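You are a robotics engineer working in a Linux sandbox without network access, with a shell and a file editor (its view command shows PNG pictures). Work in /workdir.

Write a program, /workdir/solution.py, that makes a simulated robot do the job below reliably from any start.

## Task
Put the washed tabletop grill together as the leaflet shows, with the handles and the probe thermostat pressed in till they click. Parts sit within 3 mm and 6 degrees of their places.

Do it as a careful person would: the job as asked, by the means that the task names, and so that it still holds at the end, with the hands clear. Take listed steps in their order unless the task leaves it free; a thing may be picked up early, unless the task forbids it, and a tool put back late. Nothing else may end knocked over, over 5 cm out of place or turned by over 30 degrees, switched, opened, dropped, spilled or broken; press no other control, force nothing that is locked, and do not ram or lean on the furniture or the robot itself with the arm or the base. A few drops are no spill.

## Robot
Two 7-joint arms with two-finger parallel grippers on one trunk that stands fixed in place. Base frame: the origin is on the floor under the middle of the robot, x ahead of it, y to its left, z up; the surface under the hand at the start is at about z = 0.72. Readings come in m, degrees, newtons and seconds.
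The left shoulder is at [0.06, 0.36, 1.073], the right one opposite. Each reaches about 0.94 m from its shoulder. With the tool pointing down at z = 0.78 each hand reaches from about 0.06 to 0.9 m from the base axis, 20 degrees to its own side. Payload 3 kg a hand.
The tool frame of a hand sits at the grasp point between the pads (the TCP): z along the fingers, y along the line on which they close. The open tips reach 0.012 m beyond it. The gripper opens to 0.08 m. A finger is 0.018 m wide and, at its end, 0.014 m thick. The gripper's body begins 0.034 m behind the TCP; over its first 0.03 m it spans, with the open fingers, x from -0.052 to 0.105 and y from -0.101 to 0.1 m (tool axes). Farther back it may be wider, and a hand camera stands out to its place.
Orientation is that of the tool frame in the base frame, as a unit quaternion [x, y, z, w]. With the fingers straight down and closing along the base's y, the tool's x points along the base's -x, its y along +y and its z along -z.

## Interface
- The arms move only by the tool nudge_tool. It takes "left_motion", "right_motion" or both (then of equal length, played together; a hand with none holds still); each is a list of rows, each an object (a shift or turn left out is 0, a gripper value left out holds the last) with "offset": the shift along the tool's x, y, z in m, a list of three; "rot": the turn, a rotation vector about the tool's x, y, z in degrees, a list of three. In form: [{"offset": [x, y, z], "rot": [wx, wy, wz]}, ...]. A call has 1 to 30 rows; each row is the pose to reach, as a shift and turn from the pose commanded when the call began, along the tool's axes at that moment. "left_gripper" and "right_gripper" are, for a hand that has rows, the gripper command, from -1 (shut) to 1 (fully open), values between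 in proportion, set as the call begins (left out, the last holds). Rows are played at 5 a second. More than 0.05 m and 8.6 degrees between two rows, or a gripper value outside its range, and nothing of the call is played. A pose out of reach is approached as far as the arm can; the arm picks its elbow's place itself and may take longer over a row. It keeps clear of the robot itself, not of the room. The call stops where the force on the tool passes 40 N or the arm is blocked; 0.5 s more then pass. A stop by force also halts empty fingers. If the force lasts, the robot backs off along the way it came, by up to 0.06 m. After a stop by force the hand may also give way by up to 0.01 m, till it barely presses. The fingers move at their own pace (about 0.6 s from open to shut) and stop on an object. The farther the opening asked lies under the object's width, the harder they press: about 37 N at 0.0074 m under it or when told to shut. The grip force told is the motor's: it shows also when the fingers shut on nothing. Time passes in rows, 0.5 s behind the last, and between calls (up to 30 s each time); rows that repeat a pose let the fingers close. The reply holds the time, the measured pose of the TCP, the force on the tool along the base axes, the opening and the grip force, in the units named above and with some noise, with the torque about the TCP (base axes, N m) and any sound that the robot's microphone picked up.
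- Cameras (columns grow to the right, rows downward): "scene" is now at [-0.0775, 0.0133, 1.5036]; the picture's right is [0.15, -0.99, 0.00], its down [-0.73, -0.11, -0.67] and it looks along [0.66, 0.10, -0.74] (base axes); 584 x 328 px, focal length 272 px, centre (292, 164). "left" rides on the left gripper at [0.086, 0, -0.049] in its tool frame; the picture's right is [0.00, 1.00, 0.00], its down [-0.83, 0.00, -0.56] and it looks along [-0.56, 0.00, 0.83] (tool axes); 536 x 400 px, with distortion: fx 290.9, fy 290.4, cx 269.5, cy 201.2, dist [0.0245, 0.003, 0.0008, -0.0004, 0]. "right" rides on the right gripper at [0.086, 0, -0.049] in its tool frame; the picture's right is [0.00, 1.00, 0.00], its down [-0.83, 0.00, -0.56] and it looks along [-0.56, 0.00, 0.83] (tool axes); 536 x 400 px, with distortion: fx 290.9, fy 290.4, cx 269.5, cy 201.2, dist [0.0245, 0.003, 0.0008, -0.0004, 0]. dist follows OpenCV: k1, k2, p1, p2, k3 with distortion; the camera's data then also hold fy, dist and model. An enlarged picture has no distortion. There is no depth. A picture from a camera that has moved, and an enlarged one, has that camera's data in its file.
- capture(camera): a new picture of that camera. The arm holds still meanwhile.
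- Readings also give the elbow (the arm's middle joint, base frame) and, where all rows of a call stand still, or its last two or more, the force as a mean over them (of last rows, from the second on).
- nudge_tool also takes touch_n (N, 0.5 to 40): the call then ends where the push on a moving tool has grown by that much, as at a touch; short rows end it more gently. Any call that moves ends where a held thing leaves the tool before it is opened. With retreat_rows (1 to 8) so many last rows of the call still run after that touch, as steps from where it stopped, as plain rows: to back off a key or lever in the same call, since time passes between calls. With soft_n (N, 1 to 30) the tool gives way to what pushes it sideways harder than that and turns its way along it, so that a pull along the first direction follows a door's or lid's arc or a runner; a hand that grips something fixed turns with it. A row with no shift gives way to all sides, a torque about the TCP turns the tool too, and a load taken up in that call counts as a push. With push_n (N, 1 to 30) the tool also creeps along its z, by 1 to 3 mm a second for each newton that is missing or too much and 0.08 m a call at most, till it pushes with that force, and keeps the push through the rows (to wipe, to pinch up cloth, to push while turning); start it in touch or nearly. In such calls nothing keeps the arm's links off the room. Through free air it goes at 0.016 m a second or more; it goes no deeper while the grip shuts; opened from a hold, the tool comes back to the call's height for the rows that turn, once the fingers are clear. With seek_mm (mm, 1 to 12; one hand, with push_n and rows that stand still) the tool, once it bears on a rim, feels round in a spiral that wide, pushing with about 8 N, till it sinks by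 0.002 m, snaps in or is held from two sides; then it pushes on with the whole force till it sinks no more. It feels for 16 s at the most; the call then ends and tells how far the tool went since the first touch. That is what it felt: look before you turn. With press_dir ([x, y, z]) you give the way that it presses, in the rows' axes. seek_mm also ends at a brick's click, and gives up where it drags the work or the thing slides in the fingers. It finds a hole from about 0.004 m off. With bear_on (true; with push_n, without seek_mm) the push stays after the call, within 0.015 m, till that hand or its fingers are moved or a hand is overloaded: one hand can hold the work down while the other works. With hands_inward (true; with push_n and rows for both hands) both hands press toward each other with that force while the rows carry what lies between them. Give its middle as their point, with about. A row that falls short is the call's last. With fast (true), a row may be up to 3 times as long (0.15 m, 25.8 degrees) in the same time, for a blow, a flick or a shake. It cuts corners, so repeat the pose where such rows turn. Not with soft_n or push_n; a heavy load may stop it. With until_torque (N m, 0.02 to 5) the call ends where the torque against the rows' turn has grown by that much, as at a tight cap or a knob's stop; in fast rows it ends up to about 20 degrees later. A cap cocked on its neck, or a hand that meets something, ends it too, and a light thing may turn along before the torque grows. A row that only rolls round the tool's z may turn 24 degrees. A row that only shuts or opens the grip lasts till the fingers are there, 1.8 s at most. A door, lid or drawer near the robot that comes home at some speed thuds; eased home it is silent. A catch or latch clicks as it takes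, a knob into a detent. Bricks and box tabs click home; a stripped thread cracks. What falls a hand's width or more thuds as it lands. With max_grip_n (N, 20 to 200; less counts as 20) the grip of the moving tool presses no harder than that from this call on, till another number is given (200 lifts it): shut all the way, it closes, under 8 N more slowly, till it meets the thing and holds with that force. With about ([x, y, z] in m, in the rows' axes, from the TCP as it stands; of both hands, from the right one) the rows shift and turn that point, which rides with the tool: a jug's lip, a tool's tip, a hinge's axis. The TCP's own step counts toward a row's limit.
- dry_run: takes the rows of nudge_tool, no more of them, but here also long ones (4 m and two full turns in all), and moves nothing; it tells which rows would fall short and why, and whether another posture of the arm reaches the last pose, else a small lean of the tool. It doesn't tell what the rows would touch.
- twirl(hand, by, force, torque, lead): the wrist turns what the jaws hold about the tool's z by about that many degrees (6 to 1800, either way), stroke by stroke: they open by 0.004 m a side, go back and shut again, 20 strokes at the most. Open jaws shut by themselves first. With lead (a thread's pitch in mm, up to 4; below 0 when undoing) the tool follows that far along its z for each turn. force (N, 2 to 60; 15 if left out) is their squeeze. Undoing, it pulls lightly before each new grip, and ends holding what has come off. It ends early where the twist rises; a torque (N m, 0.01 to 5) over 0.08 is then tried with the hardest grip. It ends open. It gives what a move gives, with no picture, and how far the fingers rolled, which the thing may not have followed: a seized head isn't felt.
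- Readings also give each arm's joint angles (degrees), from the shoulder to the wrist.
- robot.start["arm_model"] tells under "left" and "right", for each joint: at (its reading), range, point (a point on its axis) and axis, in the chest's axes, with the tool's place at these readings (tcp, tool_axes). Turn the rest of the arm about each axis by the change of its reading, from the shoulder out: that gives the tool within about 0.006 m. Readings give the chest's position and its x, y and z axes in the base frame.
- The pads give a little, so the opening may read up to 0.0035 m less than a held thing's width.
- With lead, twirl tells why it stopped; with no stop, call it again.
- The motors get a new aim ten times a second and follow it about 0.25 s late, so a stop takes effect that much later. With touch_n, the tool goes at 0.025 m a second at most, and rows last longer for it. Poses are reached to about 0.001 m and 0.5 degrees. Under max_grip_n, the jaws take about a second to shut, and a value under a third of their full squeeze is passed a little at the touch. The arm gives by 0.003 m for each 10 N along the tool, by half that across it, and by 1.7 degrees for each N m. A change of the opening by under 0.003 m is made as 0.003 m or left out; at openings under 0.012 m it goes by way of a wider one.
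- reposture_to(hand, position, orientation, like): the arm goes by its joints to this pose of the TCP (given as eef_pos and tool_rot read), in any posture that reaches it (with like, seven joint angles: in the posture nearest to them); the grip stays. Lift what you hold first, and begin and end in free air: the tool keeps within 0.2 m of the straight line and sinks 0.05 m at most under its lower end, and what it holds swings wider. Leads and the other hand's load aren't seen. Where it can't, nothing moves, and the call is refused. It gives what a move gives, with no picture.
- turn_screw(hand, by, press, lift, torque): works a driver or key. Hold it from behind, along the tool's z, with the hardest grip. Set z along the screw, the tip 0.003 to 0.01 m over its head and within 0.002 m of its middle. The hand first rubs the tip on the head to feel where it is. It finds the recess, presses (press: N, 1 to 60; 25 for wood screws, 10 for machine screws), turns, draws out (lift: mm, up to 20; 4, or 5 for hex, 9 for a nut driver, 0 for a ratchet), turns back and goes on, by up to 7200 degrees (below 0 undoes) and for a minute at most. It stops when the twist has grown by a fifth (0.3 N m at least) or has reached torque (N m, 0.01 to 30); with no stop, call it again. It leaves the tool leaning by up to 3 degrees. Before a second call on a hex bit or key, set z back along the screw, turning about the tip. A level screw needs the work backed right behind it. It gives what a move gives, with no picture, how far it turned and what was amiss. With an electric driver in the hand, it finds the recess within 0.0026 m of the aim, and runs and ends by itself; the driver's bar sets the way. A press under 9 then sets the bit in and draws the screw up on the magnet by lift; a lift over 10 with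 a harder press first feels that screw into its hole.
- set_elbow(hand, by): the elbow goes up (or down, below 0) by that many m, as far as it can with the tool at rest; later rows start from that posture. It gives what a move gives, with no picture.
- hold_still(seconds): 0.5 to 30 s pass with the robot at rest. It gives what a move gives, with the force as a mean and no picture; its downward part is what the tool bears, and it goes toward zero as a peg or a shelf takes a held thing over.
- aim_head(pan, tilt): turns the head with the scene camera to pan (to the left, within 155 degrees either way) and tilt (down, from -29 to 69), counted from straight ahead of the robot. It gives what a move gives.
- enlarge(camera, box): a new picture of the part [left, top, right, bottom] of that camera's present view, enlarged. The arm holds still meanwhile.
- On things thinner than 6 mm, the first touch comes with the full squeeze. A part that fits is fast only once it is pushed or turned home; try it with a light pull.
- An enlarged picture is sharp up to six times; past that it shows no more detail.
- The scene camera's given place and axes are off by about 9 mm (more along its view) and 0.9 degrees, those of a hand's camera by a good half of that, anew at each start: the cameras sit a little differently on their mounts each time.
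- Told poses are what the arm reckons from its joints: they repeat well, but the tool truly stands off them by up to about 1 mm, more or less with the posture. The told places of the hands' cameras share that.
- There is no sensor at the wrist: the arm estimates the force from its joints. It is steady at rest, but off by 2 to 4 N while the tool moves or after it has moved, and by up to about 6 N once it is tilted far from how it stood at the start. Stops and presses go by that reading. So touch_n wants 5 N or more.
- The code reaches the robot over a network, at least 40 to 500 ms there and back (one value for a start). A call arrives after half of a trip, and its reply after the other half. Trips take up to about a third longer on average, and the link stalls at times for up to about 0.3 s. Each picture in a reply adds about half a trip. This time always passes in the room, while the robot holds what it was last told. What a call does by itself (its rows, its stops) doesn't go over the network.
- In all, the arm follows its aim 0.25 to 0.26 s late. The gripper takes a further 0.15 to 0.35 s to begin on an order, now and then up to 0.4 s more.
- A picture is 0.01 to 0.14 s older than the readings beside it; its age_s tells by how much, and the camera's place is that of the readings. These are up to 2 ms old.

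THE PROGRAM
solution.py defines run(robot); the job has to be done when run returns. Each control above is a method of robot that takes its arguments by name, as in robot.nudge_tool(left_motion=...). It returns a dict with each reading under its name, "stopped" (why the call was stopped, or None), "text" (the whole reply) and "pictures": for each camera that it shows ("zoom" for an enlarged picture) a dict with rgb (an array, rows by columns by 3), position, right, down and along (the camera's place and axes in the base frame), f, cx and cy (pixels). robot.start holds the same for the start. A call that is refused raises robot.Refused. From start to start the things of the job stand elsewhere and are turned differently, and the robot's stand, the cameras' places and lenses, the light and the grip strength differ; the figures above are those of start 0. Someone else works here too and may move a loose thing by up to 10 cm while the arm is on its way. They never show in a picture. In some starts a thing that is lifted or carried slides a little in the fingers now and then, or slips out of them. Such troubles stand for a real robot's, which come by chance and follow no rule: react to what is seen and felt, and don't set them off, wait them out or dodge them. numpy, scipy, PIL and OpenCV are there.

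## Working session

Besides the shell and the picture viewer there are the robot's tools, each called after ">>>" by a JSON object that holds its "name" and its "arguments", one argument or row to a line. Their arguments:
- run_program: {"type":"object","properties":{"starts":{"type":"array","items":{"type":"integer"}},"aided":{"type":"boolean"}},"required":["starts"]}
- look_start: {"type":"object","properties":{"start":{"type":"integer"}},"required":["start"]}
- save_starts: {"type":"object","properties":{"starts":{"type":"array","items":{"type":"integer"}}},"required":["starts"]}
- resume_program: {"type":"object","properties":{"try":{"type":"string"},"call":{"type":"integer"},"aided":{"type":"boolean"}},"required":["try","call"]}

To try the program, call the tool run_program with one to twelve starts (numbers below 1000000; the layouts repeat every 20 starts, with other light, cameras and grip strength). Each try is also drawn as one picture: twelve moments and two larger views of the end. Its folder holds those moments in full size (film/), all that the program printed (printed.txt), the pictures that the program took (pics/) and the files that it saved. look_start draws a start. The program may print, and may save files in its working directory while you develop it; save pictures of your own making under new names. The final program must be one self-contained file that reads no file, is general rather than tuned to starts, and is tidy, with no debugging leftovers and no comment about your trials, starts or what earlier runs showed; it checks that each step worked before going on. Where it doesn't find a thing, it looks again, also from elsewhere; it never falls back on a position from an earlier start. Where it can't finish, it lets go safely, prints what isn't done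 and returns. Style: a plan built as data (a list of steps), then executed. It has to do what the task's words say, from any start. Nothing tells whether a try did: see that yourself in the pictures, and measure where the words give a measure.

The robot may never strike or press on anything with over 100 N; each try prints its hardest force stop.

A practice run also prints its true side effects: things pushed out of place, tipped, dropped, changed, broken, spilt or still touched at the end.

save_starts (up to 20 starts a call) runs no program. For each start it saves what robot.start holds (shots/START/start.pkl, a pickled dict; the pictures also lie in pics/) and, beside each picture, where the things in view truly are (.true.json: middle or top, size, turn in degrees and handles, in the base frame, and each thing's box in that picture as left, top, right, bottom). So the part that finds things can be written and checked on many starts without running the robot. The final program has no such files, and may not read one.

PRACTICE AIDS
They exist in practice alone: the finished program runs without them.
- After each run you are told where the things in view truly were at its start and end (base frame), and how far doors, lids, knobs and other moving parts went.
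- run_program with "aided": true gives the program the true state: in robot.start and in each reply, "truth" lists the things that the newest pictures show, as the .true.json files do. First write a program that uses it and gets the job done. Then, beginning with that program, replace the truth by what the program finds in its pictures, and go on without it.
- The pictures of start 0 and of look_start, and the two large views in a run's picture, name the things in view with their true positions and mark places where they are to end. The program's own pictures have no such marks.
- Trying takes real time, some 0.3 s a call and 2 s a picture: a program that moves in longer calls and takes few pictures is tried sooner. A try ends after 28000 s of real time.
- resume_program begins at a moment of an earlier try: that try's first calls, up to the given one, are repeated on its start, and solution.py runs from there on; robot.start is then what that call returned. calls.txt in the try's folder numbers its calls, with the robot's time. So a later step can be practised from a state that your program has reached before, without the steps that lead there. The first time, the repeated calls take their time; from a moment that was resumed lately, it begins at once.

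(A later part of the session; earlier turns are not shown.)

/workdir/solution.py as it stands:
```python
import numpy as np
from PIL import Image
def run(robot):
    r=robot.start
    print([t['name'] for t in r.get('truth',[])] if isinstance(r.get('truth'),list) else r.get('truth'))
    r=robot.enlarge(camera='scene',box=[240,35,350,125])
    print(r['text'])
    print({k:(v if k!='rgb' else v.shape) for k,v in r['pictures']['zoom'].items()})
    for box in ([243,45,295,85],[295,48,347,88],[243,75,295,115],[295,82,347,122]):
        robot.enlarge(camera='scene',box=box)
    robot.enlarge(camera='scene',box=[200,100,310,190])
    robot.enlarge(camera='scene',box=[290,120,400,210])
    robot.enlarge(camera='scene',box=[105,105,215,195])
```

View /workdir/runs/003_start0/film.png

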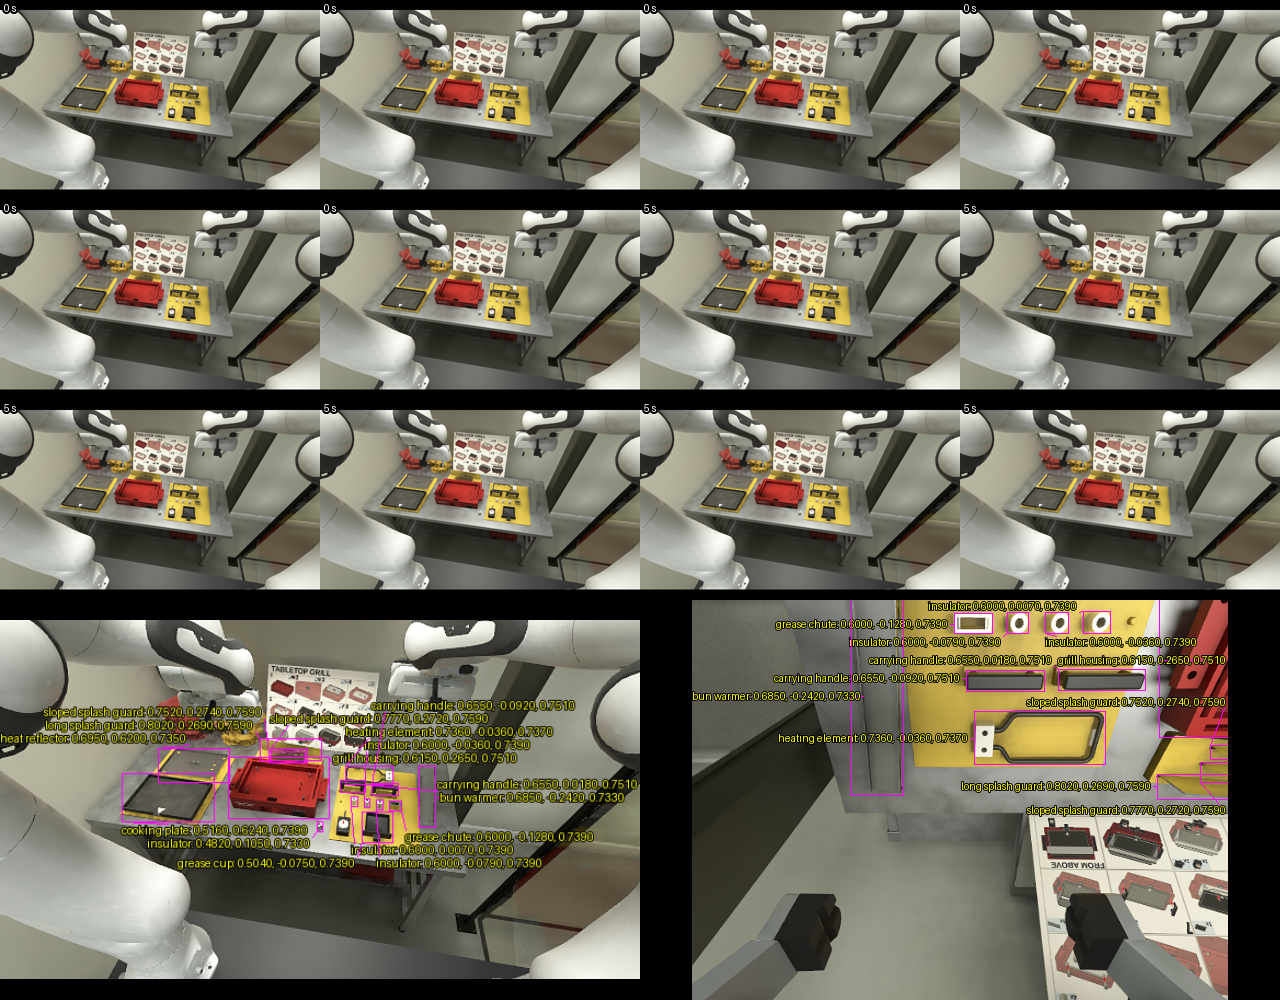

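```bash
cd /workdir; cat > mont.py <<'E'
import sys
from PIL import Image, ImageDraw
def mont(files,out,cols=2,scale=1.0,label=True):
    ims=[Image.open(f).convert('RGB') for f in files]
    ims=[i.resize((int(i.width*scale),int(i.height*scale)),Image.LANCZOS) if scale!=1 else i for i in ims]
    w=max(i.width for i in ims);h=max(i.height for i in ims)
    rows=(len(ims)+cols-1)//cols
    W=Image.new('RGB',(w*cols,h*rows))
    for k,i in enumerate(ims):
        if label: ImageDraw.Draw(i).text((3,3),files[k].split('/')[-1],fill=(0,255,255))
        W.paste(i,((k%cols)*w,(k//cols)*h))
    W.save(out)
if __name__=='__main__':
    mont(sys.argv[4:],sys.argv[1],int(sys.argv[2]),float(sys.argv[3]))
E
python3 mont.py tmp/m.png 2 1.4 runs/003_start0/pics/00[2-5]_zoom.png; python3 mont.py tmp/m2.png 2 1.4 runs/003_start0/pics/00[1678]_zoom.png
```

```text
(no output)
```

View /workdir/tmp/m.png

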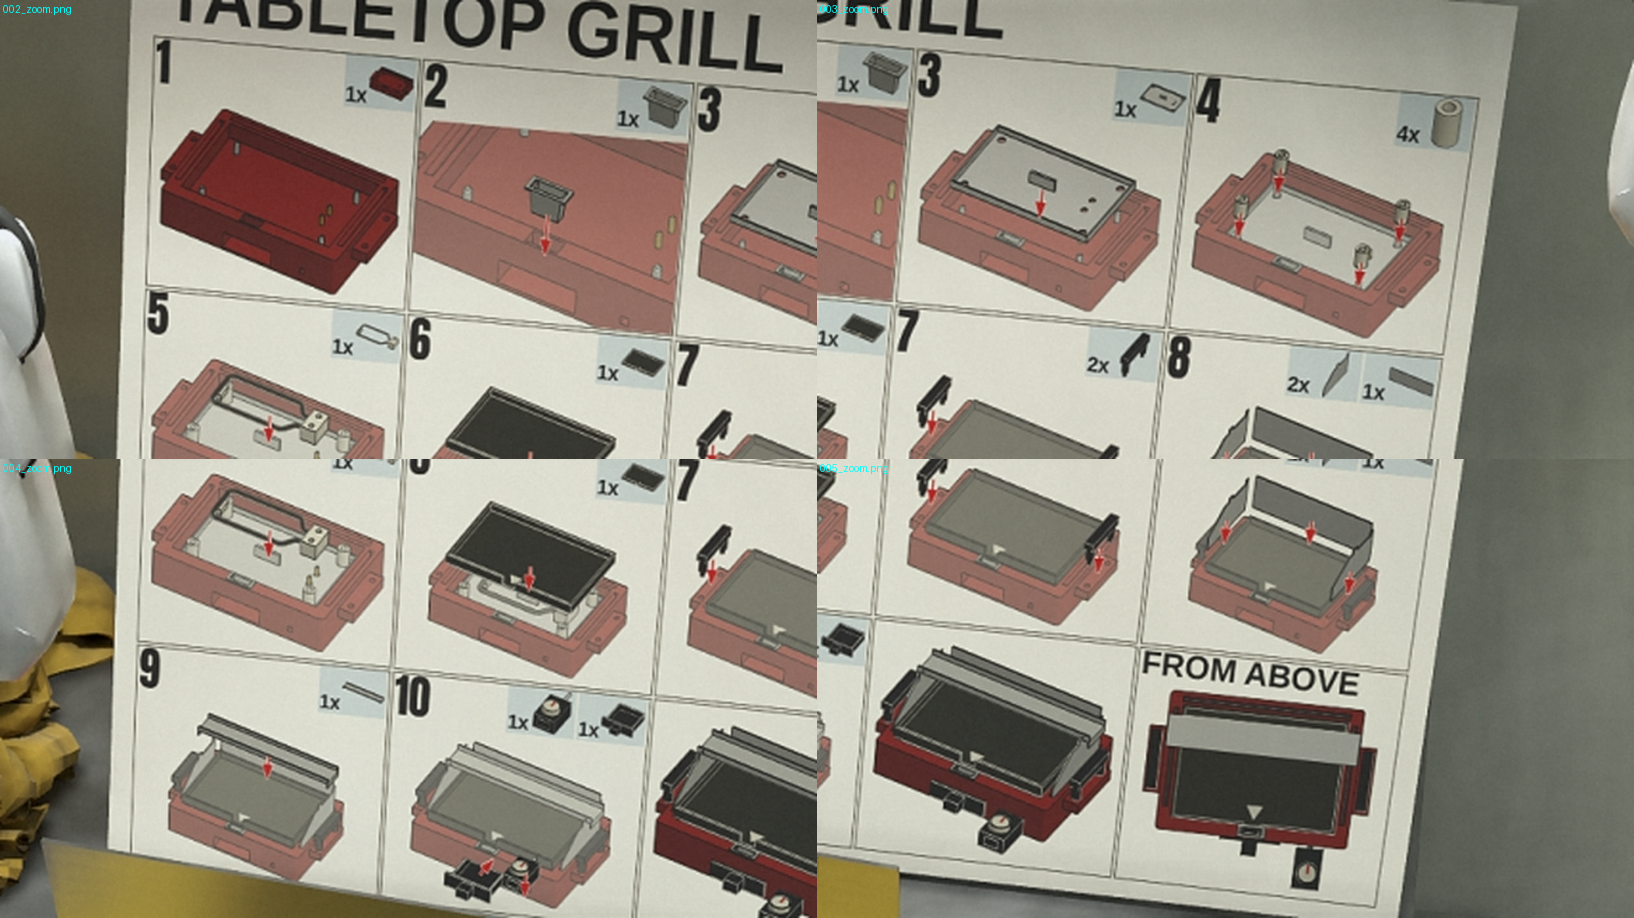

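View /workdir/tmp/m2.png

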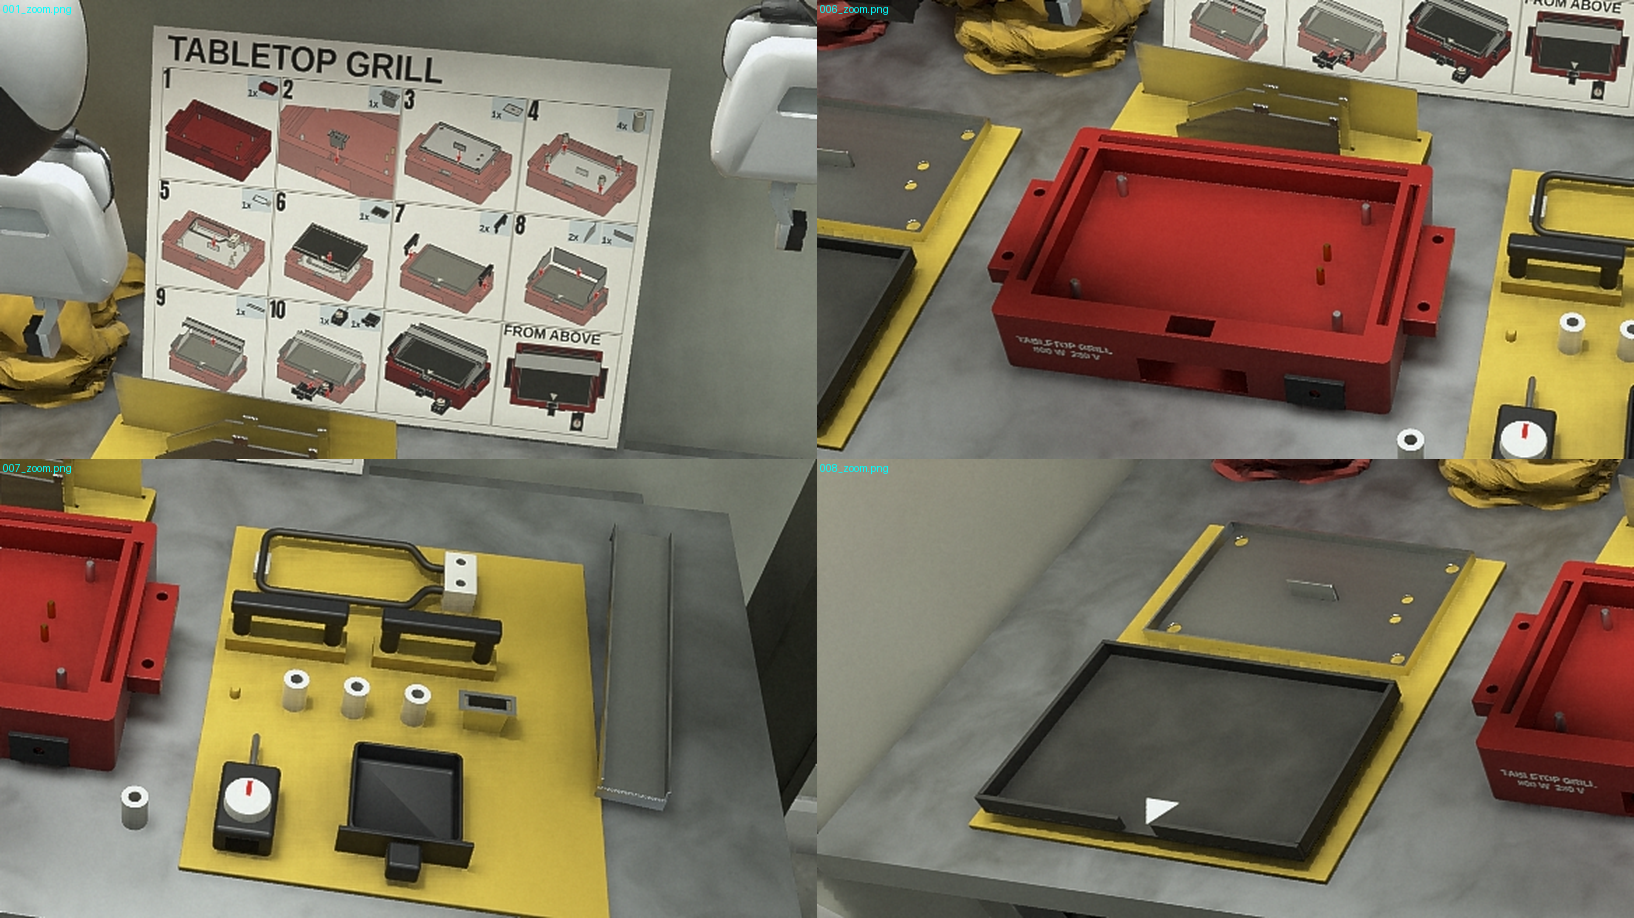

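```bash
cd /workdir; mkdir -p src exp
cat > exp/base0.py <<'E'
import pickle, json
import numpy as np
from scipy.spatial.transform import Rotation as Rot
from PIL import Image
def T(R=None,p=None):
    M=np.eye(4)
    if R is not None: M[:3,:3]=R
    if p is not None: M[:3,3]=p
    return M
def rv(*v): return Rot.from_rotvec(np.radians(v)).as_matrix()
DOWN=np.diag([-1.,1,-1])
CAM=T(np.array([[0,1,0],[-.8262,0,-.5634],[-.5634,0,.8262]]).T,[.086,0,-.049])
class Bot:
    def __init__(s,robot):
        s.r=robot; s.last=robot.start; s.n=0
        s.cmd={h:s.pose(h) for h in('left','right')}
        s.log=[]
    def pose(s,h):
        return T(Rot.from_quat(s.last[h+'_tool_rot']).as_matrix(),s.last[h+'_eef_pos'])
    def rows(s,h,goals,step=.045,ang=8):
        a=s.cmd[h]; base=np.linalg.inv(a); out=[]
        for g in goals:
            w=Rot.from_matrix(a[:3,:3].T@g[:3,:3]).as_rotvec()
            n=max(1,int(np.ceil(max(np.linalg.norm(g[:3,3]-a[:3,3])/step,np.degrees(np.linalg.norm(w))/ang))))
            for i in range(1,n+1):
                out.append(T(a[:3,:3]@Rot.from_rotvec(w*i/n).as_matrix(),a[:3,3]+(g[:3,3]-a[:3,3])*i/n))
            a=g
        return out
    def enc(s,h,poses):
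        base=np.linalg.inv(s.cmd[h])
        return [dict(offset=(base@p)[:3,3].tolist(),rot=np.degrees(Rot.from_matrix((base@p)[:3,:3]).as_rotvec()).tolist()) for p in poses]
    def move(s,h,*goals,grip=None,step=.045,ang=8,hold=0,v=False,**kw):
        P=s.rows(h,goals,step,ang); P+= [P[-1]]*hold
        for i in range(0,len(P),20):
            a={h+'_motion':s.enc(h,P[i:i+20])}
            if grip is not None: a[h+'_gripper']=grip
            s.last=r=s.r.nudge_tool(**a,**kw)
            s.cmd[h]=P[i:i+20][-1]
            m=s.pose(h)
            e=m[:3,3]-s.cmd[h][:3,3]; er=np.degrees(Rot.from_matrix(m[:3,:3]@s.cmd[h][:3,:3].T).as_rotvec())
            print(h,'t',r['time'],'pos',r[h+'_eef_pos'],'err',np.round(e*1000,1),np.round(er,2),'F',r[h+'_wrist_force'],'gap',r[h+'_finger_gap'],r['stopped'] or '')
            if v: print(r['text'],list(r.get('pictures',{})))
            if r['stopped']:
                s.cmd[h]=m; break
        return r
    def campose(s,target,az,el,dist,roll=0):
        R=rv(0,0,az)@rv(0,-el,0)@np.array([[0,1,0],[1,0,0],[0,0,-1.]]).T@rv(0,0,roll)
        return T(R,np.array(target)-R[:,2]*dist)@np.linalg.inv(CAM)
    def shot(s,h,name,box=None):
        r=s.r.capture(camera=h) if box is None else s.r.enlarge(camera=h,box=box)
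        p=r['pictures'][h if box is None else 'zoom']
        p=dict(p); p['tool']={k:s.pose(k) for k in('left','right')}; p['hand']=h; p['truth']=r.get('truth'); p['q']=s.last.get(h+'_joint angles')
        pickle.dump(p,open(name+'.pkl','wb')); Image.fromarray(p['rgb']).save(name+'.png')
        return r
E
cat > exp/e1.py <<'E'
def run(robot):
    b=Bot(robot)
    H=np.array([.615,.265,.76])
    r=b.move('left',b.campose(H,0,10,.30),v=True)
    r=b.shot('left','h0'); print(r['text'],list(r))
    r=b.shot('left','h0z',[134,100,402,300]); print(r['text']); print({k:(v if k!='rgb' else v.shape) for k,v in r['pictures']['zoom'].items()})
    r=b.shot('left','h0y',[0,0,536,400]); print(r['text']); print({k:(v if k!='rgb' else v.shape) for k,v in r['pictures']['zoom'].items()})
    for x in (.8,.83,.845,.855,.86,.87):
        r=robot.dry_run(left_motion=b.enc('left',[T(DOWN,[.6,.36,.9]),T(DOWN,[x,.36,.79])]))
        print(x,r)
E
cat exp/base0.py exp/e1.py > solution.py
```

```text
(no output)
```

>>> {"name": "run_program", "arguments": {
  "starts": [0],
  "aided": true
}}

```text
start 0: the program ran to its end; ended at 6 s after 10 calls; force stops 0; side effects: none; picture: runs/004_start0/film.png
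truly, at the start (base frame, m): grill housing middle [0.615, 0.265, 0.751], turned -90.0 degrees; cooking plate middle [0.516, 0.624, 0.739], turned -91.0 degrees; heat reflector middle [0.695, 0.62, 0.735], turned -91.0 degrees; insulator middle [0.482, 0.105, 0.733], turned -153.0 degrees; insulator middle [0.6, 0.007, 0.739], turned -90.0 degrees; insulator middle [0.6, -0.036, 0.739], turned -90.0 degrees; insulator middle [0.6, -0.079, 0.739], turned -90.0 degrees; heating element middle [0.736, -0.036, 0.737], turned -90.0 degrees; grease chute middle [0.6, -0.128, 0.739], turned -90.0 degrees; grease cup middle [0.504, -0.075, 0.739], turned -90.0 degrees; bun warmer middle [0.685, -0.242, 0.733], turned 174.0 degrees; long splash guard middle [0.802, 0.269, 0.759], turned -96.0 degrees; sloped splash guard middle [0.777, 0.272, 0.759], turned -96.0 degrees; sloped splash guard middle [0.752, 0.274, 0.759], turned -96.0 degrees; carrying handle middle [0.655, 0.018, 0.751], turned 0.0 degrees; carrying handle middle [0.655, -0.092, 0.751], turned 0.0 degrees
truly, at the end (base frame, m): grill housing middle [0.615, 0.265, 0.751], turned -90.0 degrees; cooking plate middle [0.516, 0.624, 0.739], turned -91.0 degrees; heat reflector middle [0.695, 0.62, 0.735], turned -91.0 degrees; insulator middle [0.482, 0.105, 0.733], turned -153.0 degrees; insulator middle [0.6, 0.007, 0.739], turned -90.0 degrees; insulator middle [0.6, -0.036, 0.739], turned -90.0 degrees; insulator middle [0.6, -0.079, 0.739], turned -90.0 degrees; heating element middle [0.736, -0.036, 0.737], turned -90.0 degrees; grease chute middle [0.6, -0.128, 0.739], turned -90.0 degrees; grease cup middle [0.504, -0.075, 0.739], turned -90.0 degrees; bun warmer middle [0.685, -0.242, 0.733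], turned 174.0 degrees; long splash guard middle [0.802, 0.269, 0.759], turned -96.0 degrees; sloped splash guard middle [0.777, 0.272, 0.759], turned -96.0 degrees; sloped splash guard middle [0.752, 0.274, 0.759], turned -96.0 degrees; carrying handle middle [0.655, 0.018, 0.751], turned 0.0 degrees; carrying handle middle [0.655, -0.092, 0.751], turned 0.0 degrees
 0.007 m and 0.0 degrees; no clear posture reaches the last pose from here; it does with the tool turned by [21.0, -21.0, 0.0] degrees about the base axes)', 'truth': [{'name': 'grill housing', 'centre': [0.615, 0.265, 0.751], 'size': [0.328, 0.2, 0.062], 'yaw': -90.0, 'tilt': 0, 'foot_top_z': [0.72, 0.782]}, {'name': 'cooking plate', 'centre': [0.516, 0.624, 0.739], 'size': [0.24, 0.162, 0.026], 'yaw': -91.0, 'tilt': 0, 'foot_top_z': [0.726, 0.752]}, {'name': 'heat reflector', 'centre': [0.695, 0.62, 0.735], 'size': [0.22, 0.14, 0.019], 'yaw': -91.0, 'tilt': 0, 'foot_top_z': [0.726, 0.745]}, {'name': 'insulator', 'centre': [0.482, 0.105, 0.733], 'size': [0.018, 0.018, 0.026], 'yaw': -153.0, 'tilt': 0, 'foot_top_z': [0.72, 0.746]}, {'name': 'insulator', 'centre': [0.6, 0.007, 0.739], 'size': [0.018, 0.018, 0.026], 'yaw': -90.0, 'tilt': 0, 'foot_top_z': [0.726, 0.752]}, {'name': 'insulator', 'centre': [0.6, -0.036, 0.739], 'size': [0.018, 0.018, 0.026], 'yaw': -90.0, 'tilt': 0, 'foot_top_z': [0.726, 0.752]}, {'name': 'insulator', 'centre': [0.6, -0.079, 0.739], 'size': [0.018, 0.018, 0.026], 'yaw': -90.0, 'tilt': 0, 'foot_top_z': [0.726, 0.752]}, {'name': 'heating element', 'centre': [0.736, -0.036, 0.737], 'size': [0.171, 0.078, 0.022], 'yaw': -90.0, 'tilt': 0, 'foot_top_z': [0.726, 0.748]}, {'name': 'grease chute', 'centre': [0.6, -0.128, 0.739], 'size': [0.04, 0.018, 0.026], 'yaw': -90.0, 'tilt': 0, 'foot_top_z':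 [0.726, 0.752]}, {'name': 'grease cup', 'centre': [0.504, -0.075, 0.739], 'size': [0.088, 0.103, 0.026], 'yaw': -90.0, 'tilt': 0, 'foot_top_z': [0.726, 0.752]}, {'name': 'bun warmer', 'centre': [0.685, -0.242, 0.733], 'size': [0.278, 0.046, 0.02], 'yaw': 174.0, 'tilt': 1, 'foot_top_z': [0.72, 0.746]}, {'name': 'long splash guard', 'centre': [0.802, 0.269, 0.759], 'size': [0.24, 0.002, 0.07], 'yaw': -96.0, 'tilt': 4, 'foot_top_z': [0.724, 0.794]}, {'name': 'sloped splash guard', 'centre': [0.777, 0.272, 0.759], 'size': [0.14, 0.002, 0.07], 'yaw': -96.0, 'tilt': 4, 'foot_top_z': [0.724, 0.794]}, {'name': 'sloped splash guard', 'centre': [0.752, 0.274, 0.759], 'size': [0.14, 0.002, 0.07], 'yaw': -96.0, 'tilt': 4, 'foot_top_z': [0.724, 0.794]}, {'name': 'carrying handle', 'centre': [0.655, 0.018, 0.751], 'size': [0.016, 0.086, 0.046], 'yaw': 0.0, 'tilt': 0, 'foot_top_z': [0.728, 0.774]}, {'name': 'carrying handle', 'centre': [0.655, -0.092, 0.751], 'size': [0.016, 0.086, 0.046], 'yaw': 0.0, 'tilt': 0, 'foot_top_z': [0.728, 0.774]}], 'pictures': {}}
```

```bash
cd /workdir; ls runs/004_start0 runs/004_start0/pics; sed "s/'truth'.*//" runs/004_start0/printed.txt | cut -c1-700; python3 mont.py tmp/m.png 3 1 runs/004_start0/h0*.png
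```

```text
runs/004_start0:
calls.txt
film
film.png
h0.pkl
h0.png
h0y.pkl
h0y.png
h0z.pkl
h0z.png
pics
printed.txt
solution.py

runs/004_start0/pics:
000_left.json
000_left.png
000_right.json
000_right.png
000_scene.json
000_scene.png
002_left.json
002_left.png
003_zoom.json
003_zoom.png
004_zoom.json
004_zoom.png
left t 1.6 pos [0.6209, 0.2657, 0.9751] err [-0.2  0.7 -0.3] [0.05 0.06 0.22] F [-2.5, -0.5, 1.1] gap 0.08 
time: 1.6
left_eef_pos: [0.6209, 0.2657, 0.9751]
left_tool_rot: [-0.002, 0.978, 0.0, -0.211]
left_wrist_force: [-2.5, -0.5, 1.1]
left_wrist_torque: [0.29, -0.22, 0.04]
left_finger_gap: 0.08
left_gripper_force: 0.0
left_joint angles: [4.3, 23.7, 4.8, 97.8, 1.8, 82.6, 8.7]
left_elbow: [0.2609, 0.338, 1.3293]
right_eef_pos: [0.6673, -0.143, 1.0636]
right_tool_rot: [0.0, 1.0, 0.001, 0.001]
right_wrist_force: [1.5, -0.1, -0.5]
right_wrist_torque: [0.19, 0.05, -0.01]
right_finger_gap: 0.08
right_gripper_force: 0.1
right_joint angles: [15.4, 17.2, 4.8, 96.7, -1.5, 66.0, 20.6]
right_elbow: [0.2242, -0.308, 1.3499]
left joints allow a turn about the tool's z of: [250.0, -110.0]
chest position: [-0.0002, -0.0, 1.073]
chest axes: [[1.0, -0.0001, 0.0002], [0.0001, 1.0, -0.0001], [-0.0002, 0.0001, 1.0]]
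head pan, tilt: [8.7, 47.8] []
taken ['stopped', 'text', 'taken', 
1.98 times; it has an f, cx and cy of its own
{'position': array([0.562 , 0.2652, 1.0556]), 'right': array([-5.7e-03,  1.0e+00,  6.0e-04]), 'down': array([0.9848, 0.0055, 0.1737]), 'along': array([ 0.1737,  0.0016, -0.9848]), 'f': 576.2, 'cx': 270.7, 'cy': 200.3, 'age_s': 0.031, 'rgb': (396, 536, 3)}
1.00 times; it has an f, cx and cy of its own
{'position': array([0.562 , 0.2652, 1.0556]), 'right': array([-5.7e-03,  1.0e+00,  7.0e-04]), 'down': array([0.9848, 0.0055, 0.1738]), 'along': array([ 0.1738,  0.0017, -0.9848]), 'f': 290.7, 'cx': 269.0, 'cy': 199.1, 'age_s': 0.034, 'rgb': (396, 536, 3)}
0.8 {'stopped': None, 'text': 'every row is in reach', 'every row is in reach': '', 
0.83 {'stopped': None, 'text': 'every row is in reach', 'every row is in reach': '', 
0.845 {'stopped': None, 'text': 'every row is in reach', 'every row is in reach': '', 
0.855 {'stopped': None, 'text': 'every row is in reach', 'every row is in reach': '', 
0.86 {'stopped': None, 'text': 'every row is in reach', 'every row is in reach': '', 
0.87 {'stopped': None, 'text': 'left hand would fall short: row 2 (row 2: the arm is stretched; short by 0.007 m and 0.0 degrees; no clear posture reaches the last pose from here; it does with the tool turned by [21.0, -21.0, 0.0] degrees about the base axes)', 'left hand would fall short': 'row 2 (row 2: the arm is stretched; short by 0.007 m and 0.0 degrees; no clear posture reaches the last pose from here; it does with the tool turned by [21.0, -21.0, 0.0] degrees about the base axes)', 
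```

View /workdir/tmp/m.png

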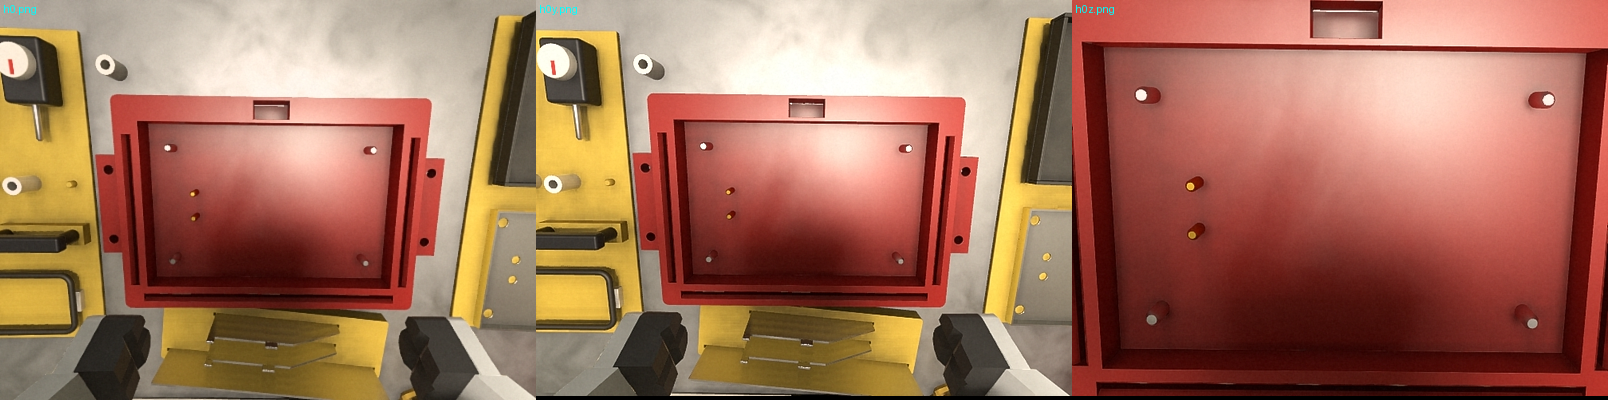

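```bash
cd /workdir
cat > exp/e2.py <<'E'
def zb(z,dx=0,dy=0):
    w,h=536/z/2,396/z/2
    return [int(268+dx-w),int(200+dy-h),int(268+dx+w),int(200+dy+h)]
def run(robot):
    b=Bot(robot)
    def view(h,name,tgt,az,el,d,zs):
        g=b.campose(tgt,az,el,d)
        cur=b.cmd[h].copy(); up=cur.copy(); up[2,3]=max(cur[2,3],.92); g2=g.copy(); g2[2,3]=max(g[2,3],.92)
        b.move(h,up,g2,g,hold=1)
        for i,z in enumerate(zs): b.shot(h,f'{name}_{az}_{el}_{i}',zb(*z) if isinstance(z,tuple) else zb(z))
    b.move('right',T(DOWN,[.45,-.45,1.05]))
    H=[.615,.265,.77]
    for az,el in((0,0),(0,34),(0,60),(70,34),(0,20),(-70,34),(-130,34),(-180,34),(-180,10),(-90,20)):
        view('left','hous',H,az,el,.30,[1.4])
    G=[.775,.27,.76]
    for az,el in((0,55),(0,34),(-70,40),(-30,50)):
        view('left','guard',G,az,el,.24,[1.5,(3,-50,0),(3,50,0)])
    P=[.516,.624,.74]
    for az,el in((0,0),(0,40),(30,70),(80,34),(-70,34),(-70,70)):
        view('left','plate',P,az,el,.26,[1.4])
    P=[.695,.62,.735]
    for az,el in((0,0),(0,40),(0,65),(80,34),(-70,34),(-70,70)):
        view('left','refl',P,az,el,.26,[1.6])
    b.move('left',T(DOWN,[.55,.55,1.0]))
    for name,P,z in(('ins',[.6,-.085,.74],3),('handle',[.655,-.092,.75],3),('elem',[.736,-.036,.74],1.8),('warm',[.685,-.242,.735],1.1),('cup',[.504,-.075,.74],2.4),('thermo',[.507,.03,.74],2.6)):
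        for az,el in((0,0),(0,60),(90,34),(90,65),(170,34)):
            view('right',name,P,az,el,.22,[z])
    b.move('right',T(DOWN,[.45,-.3,1.05]))
E
cat exp/base0.py exp/e2.py > solution.py
```

```text
(no output)
```

>>> {"name": "run_program", "arguments": {
  "starts": [0]
}}

```text
start 0: the program ran to its end; ended at 229 s after 130 calls; force stops 2, the hardest at 60 N; side effects: none; picture: runs/005_start0/film.png
truly, at the start (base frame, m): grill housing middle [0.615, 0.265, 0.751], turned -90.0 degrees; cooking plate middle [0.516, 0.624, 0.739], turned -91.0 degrees; heat reflector middle [0.695, 0.62, 0.735], turned -91.0 degrees; insulator middle [0.482, 0.105, 0.733], turned -153.0 degrees; insulator middle [0.6, 0.007, 0.739], turned -90.0 degrees; insulator middle [0.6, -0.036, 0.739], turned -90.0 degrees; insulator middle [0.6, -0.079, 0.739], turned -90.0 degrees; heating element middle [0.736, -0.036, 0.737], turned -90.0 degrees; grease chute middle [0.6, -0.128, 0.739], turned -90.0 degrees; grease cup middle [0.504, -0.075, 0.739], turned -90.0 degrees; bun warmer middle [0.685, -0.242, 0.733], turned 174.0 degrees; long splash guard middle [0.802, 0.269, 0.759], turned -96.0 degrees; sloped splash guard middle [0.777, 0.272, 0.759], turned -96.0 degrees; sloped splash guard middle [0.752, 0.274, 0.759], turned -96.0 degrees; carrying handle middle [0.655, 0.018, 0.751], turned 0.0 degrees; carrying handle middle [0.655, -0.092, 0.751], turned 0.0 degrees
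truly, at the end (base frame, m): grill housing middle [0.615, 0.265, 0.751], turned -90.0 degrees; cooking plate middle [0.516, 0.624, 0.739], turned -91.0 degrees; heat reflector middle [0.695, 0.62, 0.735], turned -91.0 degrees; insulator middle [0.482, 0.105, 0.733], turned -153.0 degrees; insulator middle [0.6, 0.007, 0.739], turned -90.0 degrees; insulator middle [0.6, -0.036, 0.739], turned -90.0 degrees; insulator middle [0.6, -0.079, 0.739], turned -90.0 degrees; heating element middle [0.736, -0.036, 0.737], turned -90.0 degrees; grease chute middle [0.6, -0.128, 0.739], turned -90.0 degrees; grease cup middle [0.504, -0.075, 0.739], turned -90.0 degrees; bun warmer middle [0.685, -0.242, 0.733], turned 174.0 degrees; long splash guard middle [0.802, 0.269, 0.759], turned -96.0 degrees; sloped splash guard middle [0.777, 0.272, 0.759], turned -96.0 degrees; sloped splash guard middle [0.752, 0.274, 0.759], turned -96.0 degrees; carrying handle middle [0.655, 0.018, 0.751], turned 0.0 degrees; carrying handle middle [0.655, -0.092, 0.751], turned 0.0 degrees
38, 0.9357] err [-43.7 -31.3  62.7] [-22.7    1.71 -75.16] F [-2.0, -1.5, -1.7] gap 0.08 
right t 168.0 pos [0.7288, -0.0728, 0.9381] err [ -7.7 132.9  18.1] [17.63 -1.9  58.28] F [-1.5, -2.3, -1.8] gap 0.08 
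right t 169.0 pos [0.7284, -0.0737, 0.9382] err [ -0.  168.3  72.1] [26.57 -2.64 87.42] F [-2.1, -2.0, 1.5] gap 0.08 
right t 170.8 pos [0.7298, -0.0769, 0.9464] err [136.6 165.1 108.2] [-21.4   43.44  91.99] F [-1.9, -0.8, 1.5] gap 0.08 
right t 172.7 pos [0.7296, -0.0769, 0.947] err [ 44.6 202.4  79. ] [-15.03  14.83   3.38] F [-1.9, -1.0, 1.0] gap 0.08 
right t 174.5 pos [0.7293, -0.077, 0.9503] err [ 44.3 265.4 120.5] [-45.84  13.56   7.36] F [-0.8, -1.0, -0.6] gap 0.08 
right t 176.8 pos [0.7283, -0.0751, 0.9528] err [  6.6 173.4  84.8] [-22.46   1.69 -75.59] F [-1.4, -1.8, 0.1] gap 0.08 
right t 178.6 pos [0.728, -0.0751, 0.9552] err [148.9  31.4  35.2] [17.62 -2.22 57.92] F [-1.2, -1.6, -0.1] gap 0.08 
right t 180.9 pos [0.6794, -0.0719, 0.9108] err [132.    3.1  39.7] [17.62 -2.07 57.93] F [-2.2, -2.3, 0.0] gap 0.08 
right t 185.0 pos [0.6044, -0.1759, 0.8597] err [ 192.2 -100.9   16.5] [17.58 -2.23 58.  ] F [-0.5, 0.5, -2.1] gap 0.08 
right t 190.0 pos [0.6879, -0.1265, 0.896] err [183.9 -14.2  23. ] [17.93 -2.57 58.12] F [1.0, 0.9, -0.5] gap 0.08 
right t 193.4 pos [0.7363, -0.1471, 0.8444] err [232.3  28.3   9.6] [17.98 -2.28 58.06] F [-0.9, 0.3, -0.2] gap 0.08 
right t 198.6 pos [0.6814, -0.0811, 0.9095] err [140.7   0.4  36.5] [17.75 -2.36 57.95] F [0.9, -1.6, -0.4] gap 0.08 
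right t 204.2 pos [0.6142, -0.0425, 0.978] err [ 65.5 -52.2  58. ] [17.68 -2.62 57.73] F [-0.4, -1.1, 1.2] gap 0.08 
right t 206.4 pos [0.5932, -0.0177, 0.936] err [ 42.8 -47.7  64.9] [17.58 -2.22 57.8 ] F [-1.3, -1.5, 2.3] gap 0.08 
right t 210.7 pos [0.518, -0.1219, 0.886] err [ 102.8 -151.9   42.8] [17.84 -2.34 57.93] F [-0.3, 1.7, -0.5] gap 0.08 
right t 215.7 pos [0.6019, -0.0724, 0.921] err [ 94.9 -65.1  48. ] [17.84 -2.49 58.01] F [0.5, -1.7, -1.3] gap 0.08 
right t 219.0 pos [0.6503, -0.0926, 0.8699] err [143.3 -22.2  35.1] [17.76 -2.28 58.01] F [1.0, 0.3, -0.1] gap 0.08 
right t 223.7 pos [0.5949, -0.0272, 0.9347] err [ 51.2 -50.7  61.7] [17.5  -2.46 58.06] F [0.8, 1.4, 0.3] gap 0.08 
right t 229.2 pos [0.7959, -0.2416, 0.9945] err [337.4  29.  -39.4] [18.52 -2.92 70.76] F [0.6, 0.7, -0.4] gap 0.08 stopped in row 20 (right hand): the force on the tool passed its limit at 60 N (the readings are from after the stop); the commanded pose is now the measured one
```

```bash
cd /workdir; cut -c1-260 runs/005_start0/printed.txt | awk 'NR<=46'
```

```text
right t 2.5 pos [0.4501, -0.4501, 1.0496] err [ 0.1 -0.1 -0.4] [ 0.23 -0.23 -0.  ] F [0.4, 0.9, -0.2] gap 0.08 
left t 5.0 pos [0.6584, 0.2652, 0.9809] err [-0.   0.2 -0.2] [ 0.32 -0.1   0.26] F [-0.9, -2.5, 0.5] gap 0.08 
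left t 8.2 pos [0.5324, 0.2658, 0.9688] err [-0.6  0.8 -0.5] [ 0.11 -0.06 -0.11] F [-1.2, -1.2, -0.6] gap 0.08 
left t 11.2 pos [0.4536, 0.2652, 0.9134] err [-0.3  0.2  0.2] [0.11 0.06 0.03] F [0.2, -1.1, -0.6] gap 0.08 
left t 15.4 pos [0.587, 0.1887, 0.9691] err [ 0.   0.8 -0.2] [ 0.21 -0.01 -0.11] F [-1.6, 2.5, -2.2] gap 0.08 
left t 19.3 pos [0.5832, 0.2651, 0.9835] err [-0.4  0.1  0.3] [0.   0.07 0.  ] F [-1.2, 0.9, -0.5] gap 0.08 
left t 23.2 pos [0.5866, 0.3426, 0.9694] err [-0.4  0.5  0.1] [0.02 0.12 0.2 ] F [-1.0, -1.4, 0.2] gap 0.08 
left t 27.0 pos [0.6675, 0.3281, 0.9691] err [-0.2  0.3 -0.2] [ 0.24  0.28 -0.1 ] F [-1.1, -0.6, -1.3] gap 0.08 
left t 30.4 pos [0.697, 0.2658, 0.9691] err [-0.   0.8 -0.2] [0.23 0.29 0.34] F [-2.0, 0.9, 0.1] gap 0.08 
left t 33.4 pos [0.6084, 0.2658, 0.9855] err [-0.5  0.8  0.1] [0.11 0.05 0.02] F [0.2, -0.1, -2.9] gap 0.08 
left t 38.0 pos [0.6143, 0.2963, 0.9835] err [-0.7 -0.1  0.3] [ 0.25 -0.23 -0.11] F [-0.6, -0.1, -0.9] gap 0.08 
left t 42.5 pos [0.6758, 0.2704, 0.8822] err [-0.4  0.4 -0. ] [-0.13  0.09  0.09] F [-1.4, -1.7, 0.5] gap 0.08 
left t 46.6 pos [0.7264, 0.2707, 0.9095] err [-0.1  0.7 -0. ] [0.11 0.17 0.11] F [0.1, -0.7, -0.6] gap 0.08 
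left t 51.9 pos [0.7527, 0.3308, 0.9037] err [-0.5  0.8  0.1] [ 0.36 -0.   -0.02] F [-2.0, 0.3, -2.0] gap 0.08 
left t 56.6 pos [0.6989, 0.3142, 0.8904] err [-0.1  0.3  0. ] [ 0.13 -0.03  0.18] F [-1.5, -1.6, 0.7] gap 0.08 
left t 61.6 pos [0.5584, 0.6246, 0.9115] err [-1.   0.6  0.4] [ 0.11 -0.1  -0.03] F [-2.9, -1.3, -2.3] gap 0.08 
left t 64.8 pos [0.4382, 0.6241, 0.8994] err [-1.1  0.1  0.4] [-0.11  0.09 -0.01] F [-0.9, -1.4, -1.8] gap 0.08 
left t 69.7 pos [0.389, 0.551, 0.8401] err [-0.7 -0.1  0.8] [ 0.09 -0.01  0.38] F [1.4, -1.2, -0.6] gap 0.08 
left t 74.2 pos [0.5053, 0.5655, 0.9061] err [-0.3  0.2 -0. ] [-0.11  0.07  0.02] F [1.2, -0.3, -0.5] gap 0.08 
left t 79.7 pos [0.4943, 0.6806, 0.92] err [-1.3  0.6  0. ] [ 0.27  0.08 -0.05] F [0.1, 1.0, -1.9] gap 0.08 
left t 81.0 pos [0.4947, 0.6803, 0.9065] err [-0.9  0.3  0.4] [0.37 0.01 0.11] F [-1.6, -0.1, -1.8] gap 0.08 
left t 83.7 pos [0.4707, 0.738, 0.9198] err [  4.6 -23.1  80.5] [11.76  4.08  0.62] F [-1.0, -1.2, -0.6] gap 0.08 stopped in row 6 (left hand): the arm was blocked; the commanded pose is now the measured one
left t 87.4 pos [0.6759, 0.6471, 0.9196] err [-62.5  27.1  13.5] [ -8.41 -11.81 -15.13] F [-0.7, -0.1, -1.3] gap 0.08 
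left t 90.5 pos [0.5638, 0.674, 0.8813] err [-54.5  54.  -12.7] [ -8.48 -11.77 -15.08] F [-0.9, 1.0, -1.3] gap 0.08 
left t 93.6 pos [0.5166, 0.6809, 0.8216] err [-41.7  60.9 -25.1] [ -8.45 -11.79 -15.35] F [1.0, 1.0, 0.9] gap 0.08 
left t 98.2 pos [0.6091, 0.6035, 0.9096] err [-75.5  42.2   8.5] [ -8.51 -11.67 -15.16] F [-1.2, 0.5, -1.6] gap 0.08 
left t 103.7 pos [0.6288, 0.7182, 0.9128] err [-45.8  42.2  -7.2] [ -8.36 -12.   -15.69] F [-0.2, -1.3, 2.5] gap 0.08 
left t 105.0 pos [0.6315, 0.7154, 0.8938] err [-43.1  39.4  -7.3] [ -8.36 -11.99 -15.37] F [-0.7, -0.4, 0.3] gap 0.08 
left t 107.1 pos [0.6274, 0.7304, 0.9109] err [-17.7 -26.7  76.6] [ 21.58  -4.88 -12.46] F [-0.3, -1.2, 0.2] gap 0.08 
left t 110.7 pos [0.4735, 0.5052, 0.983] err [-76.5 -44.8 -17. ] [ 21.48  -5.2  -12.36] F [0.4, -1.0, -2.0] gap 0.08 
right t 114.4 pos [0.6436, -0.0844, 0.8712] err [0.2 0.6 0.1] [-0.14 -0.21 -0.08] F [-2.9, -2.4, 1.9] gap 0.08 
right t 118.5 pos [0.5085, -0.0845, 0.8437] err [0.3 0.5 0.5] [-0.14 -0.31  0.09] F [0.0, -2.0, -1.3] gap 0.08 
right t 123.5 pos [0.6005, -0.1216, 0.8736] err [0.5 0.7 0.6] [-0.2  -0.49  0.  ] F [-1.5, -0.8, 1.8] gap 0.08 
right t 126.8 pos [0.6006, -0.1852, 0.8352] err [0.6 0.2 0.4] [ 0.14 -0.02  0.08] F [0.7, 0.7, -2.1] gap 0.08 
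right t 131.5 pos [0.637, -0.0902, 0.8734] err [0.3 1.3 0.4] [-0.09 -0.05  0.13] F [0.4, -1.2, 0.8] gap 0.08 
right t 137.1 pos [0.6865, -0.0905, 0.9207] err [-0.7  1.4  0.7] [ 0.01 -0.32 -0.14] F [-0.6, -0.7, 2.3] gap 0.08 
right t 138.1 pos [0.6867, -0.091, 0.9205] err [-11.7   1.   39.4] [ 8.6  -1.18 28.65] F [-1.3, -0.5, 2.6] gap 0.08 
right t 142.9 pos [0.5675, -0.1529, 0.8853] err [  4.3 -60.9  32.1] [ 8.78 -1.21 28.76] F [2.2, -2.1, -3.0] gap 0.08 
right t 147.7 pos [0.6661, -0.1449, 0.9144] err [ 11.1 -15.6  31.4] [ 8.64 -1.24 28.85] F [0.6, -1.2, -1.0] gap 0.08 
right t 150.4 pos [0.6925, -0.1949, 0.9445] err [37.5 -2.5 99.7] [ 3.56 -2.56 29.13] F [0.6, 0.1, -1.6] gap 0.08 stopped in row 6 (right hand): the force on the tool passed its limit at 40 N (the readings are from after the stop); the commanded pose is now the
right t 154.1 pos [0.6923, -0.0988, 0.8835] err [ 0.6 -0.3  0.5] [ 0.13 -0.07  0.02] F [-1.1, -0.2, 0.7] gap 0.08 
right t 158.1 pos [0.7306, -0.0701, 0.9192] err [-36.9 -25.6  -0.8] [20.49 -2.08 66.47] F [-0.4, -1.3, 1.4] gap 0.08 
right t 159.3 pos [0.7291, -0.0706, 0.9197] err [-50.3 -34.6  48.6] [26.58 -2.41 87.89] F [-0.6, -0.8, -0.3] gap 0.08 
right t 161.0 pos [0.7306, -0.0759, 0.9304] err [ 86.4 -39.9  87.2] [-21.64  43.82  92.44] F [-2.6, -0.4, 0.9] gap 0.08 
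right t 162.8 pos [0.7297, -0.0744, 0.9328] err [-6.3 -1.1 59.8] [-15.29  14.93   3.88] F [-2.0, -1.1, -0.4] gap 0.08 
right t 164.5 pos [0.7293, -0.0736, 0.9347] err [-6.7 62.8 99.9] [-45.94  13.52   7.87] F [-1.9, -1.7, -0.8] gap 0.08 
```

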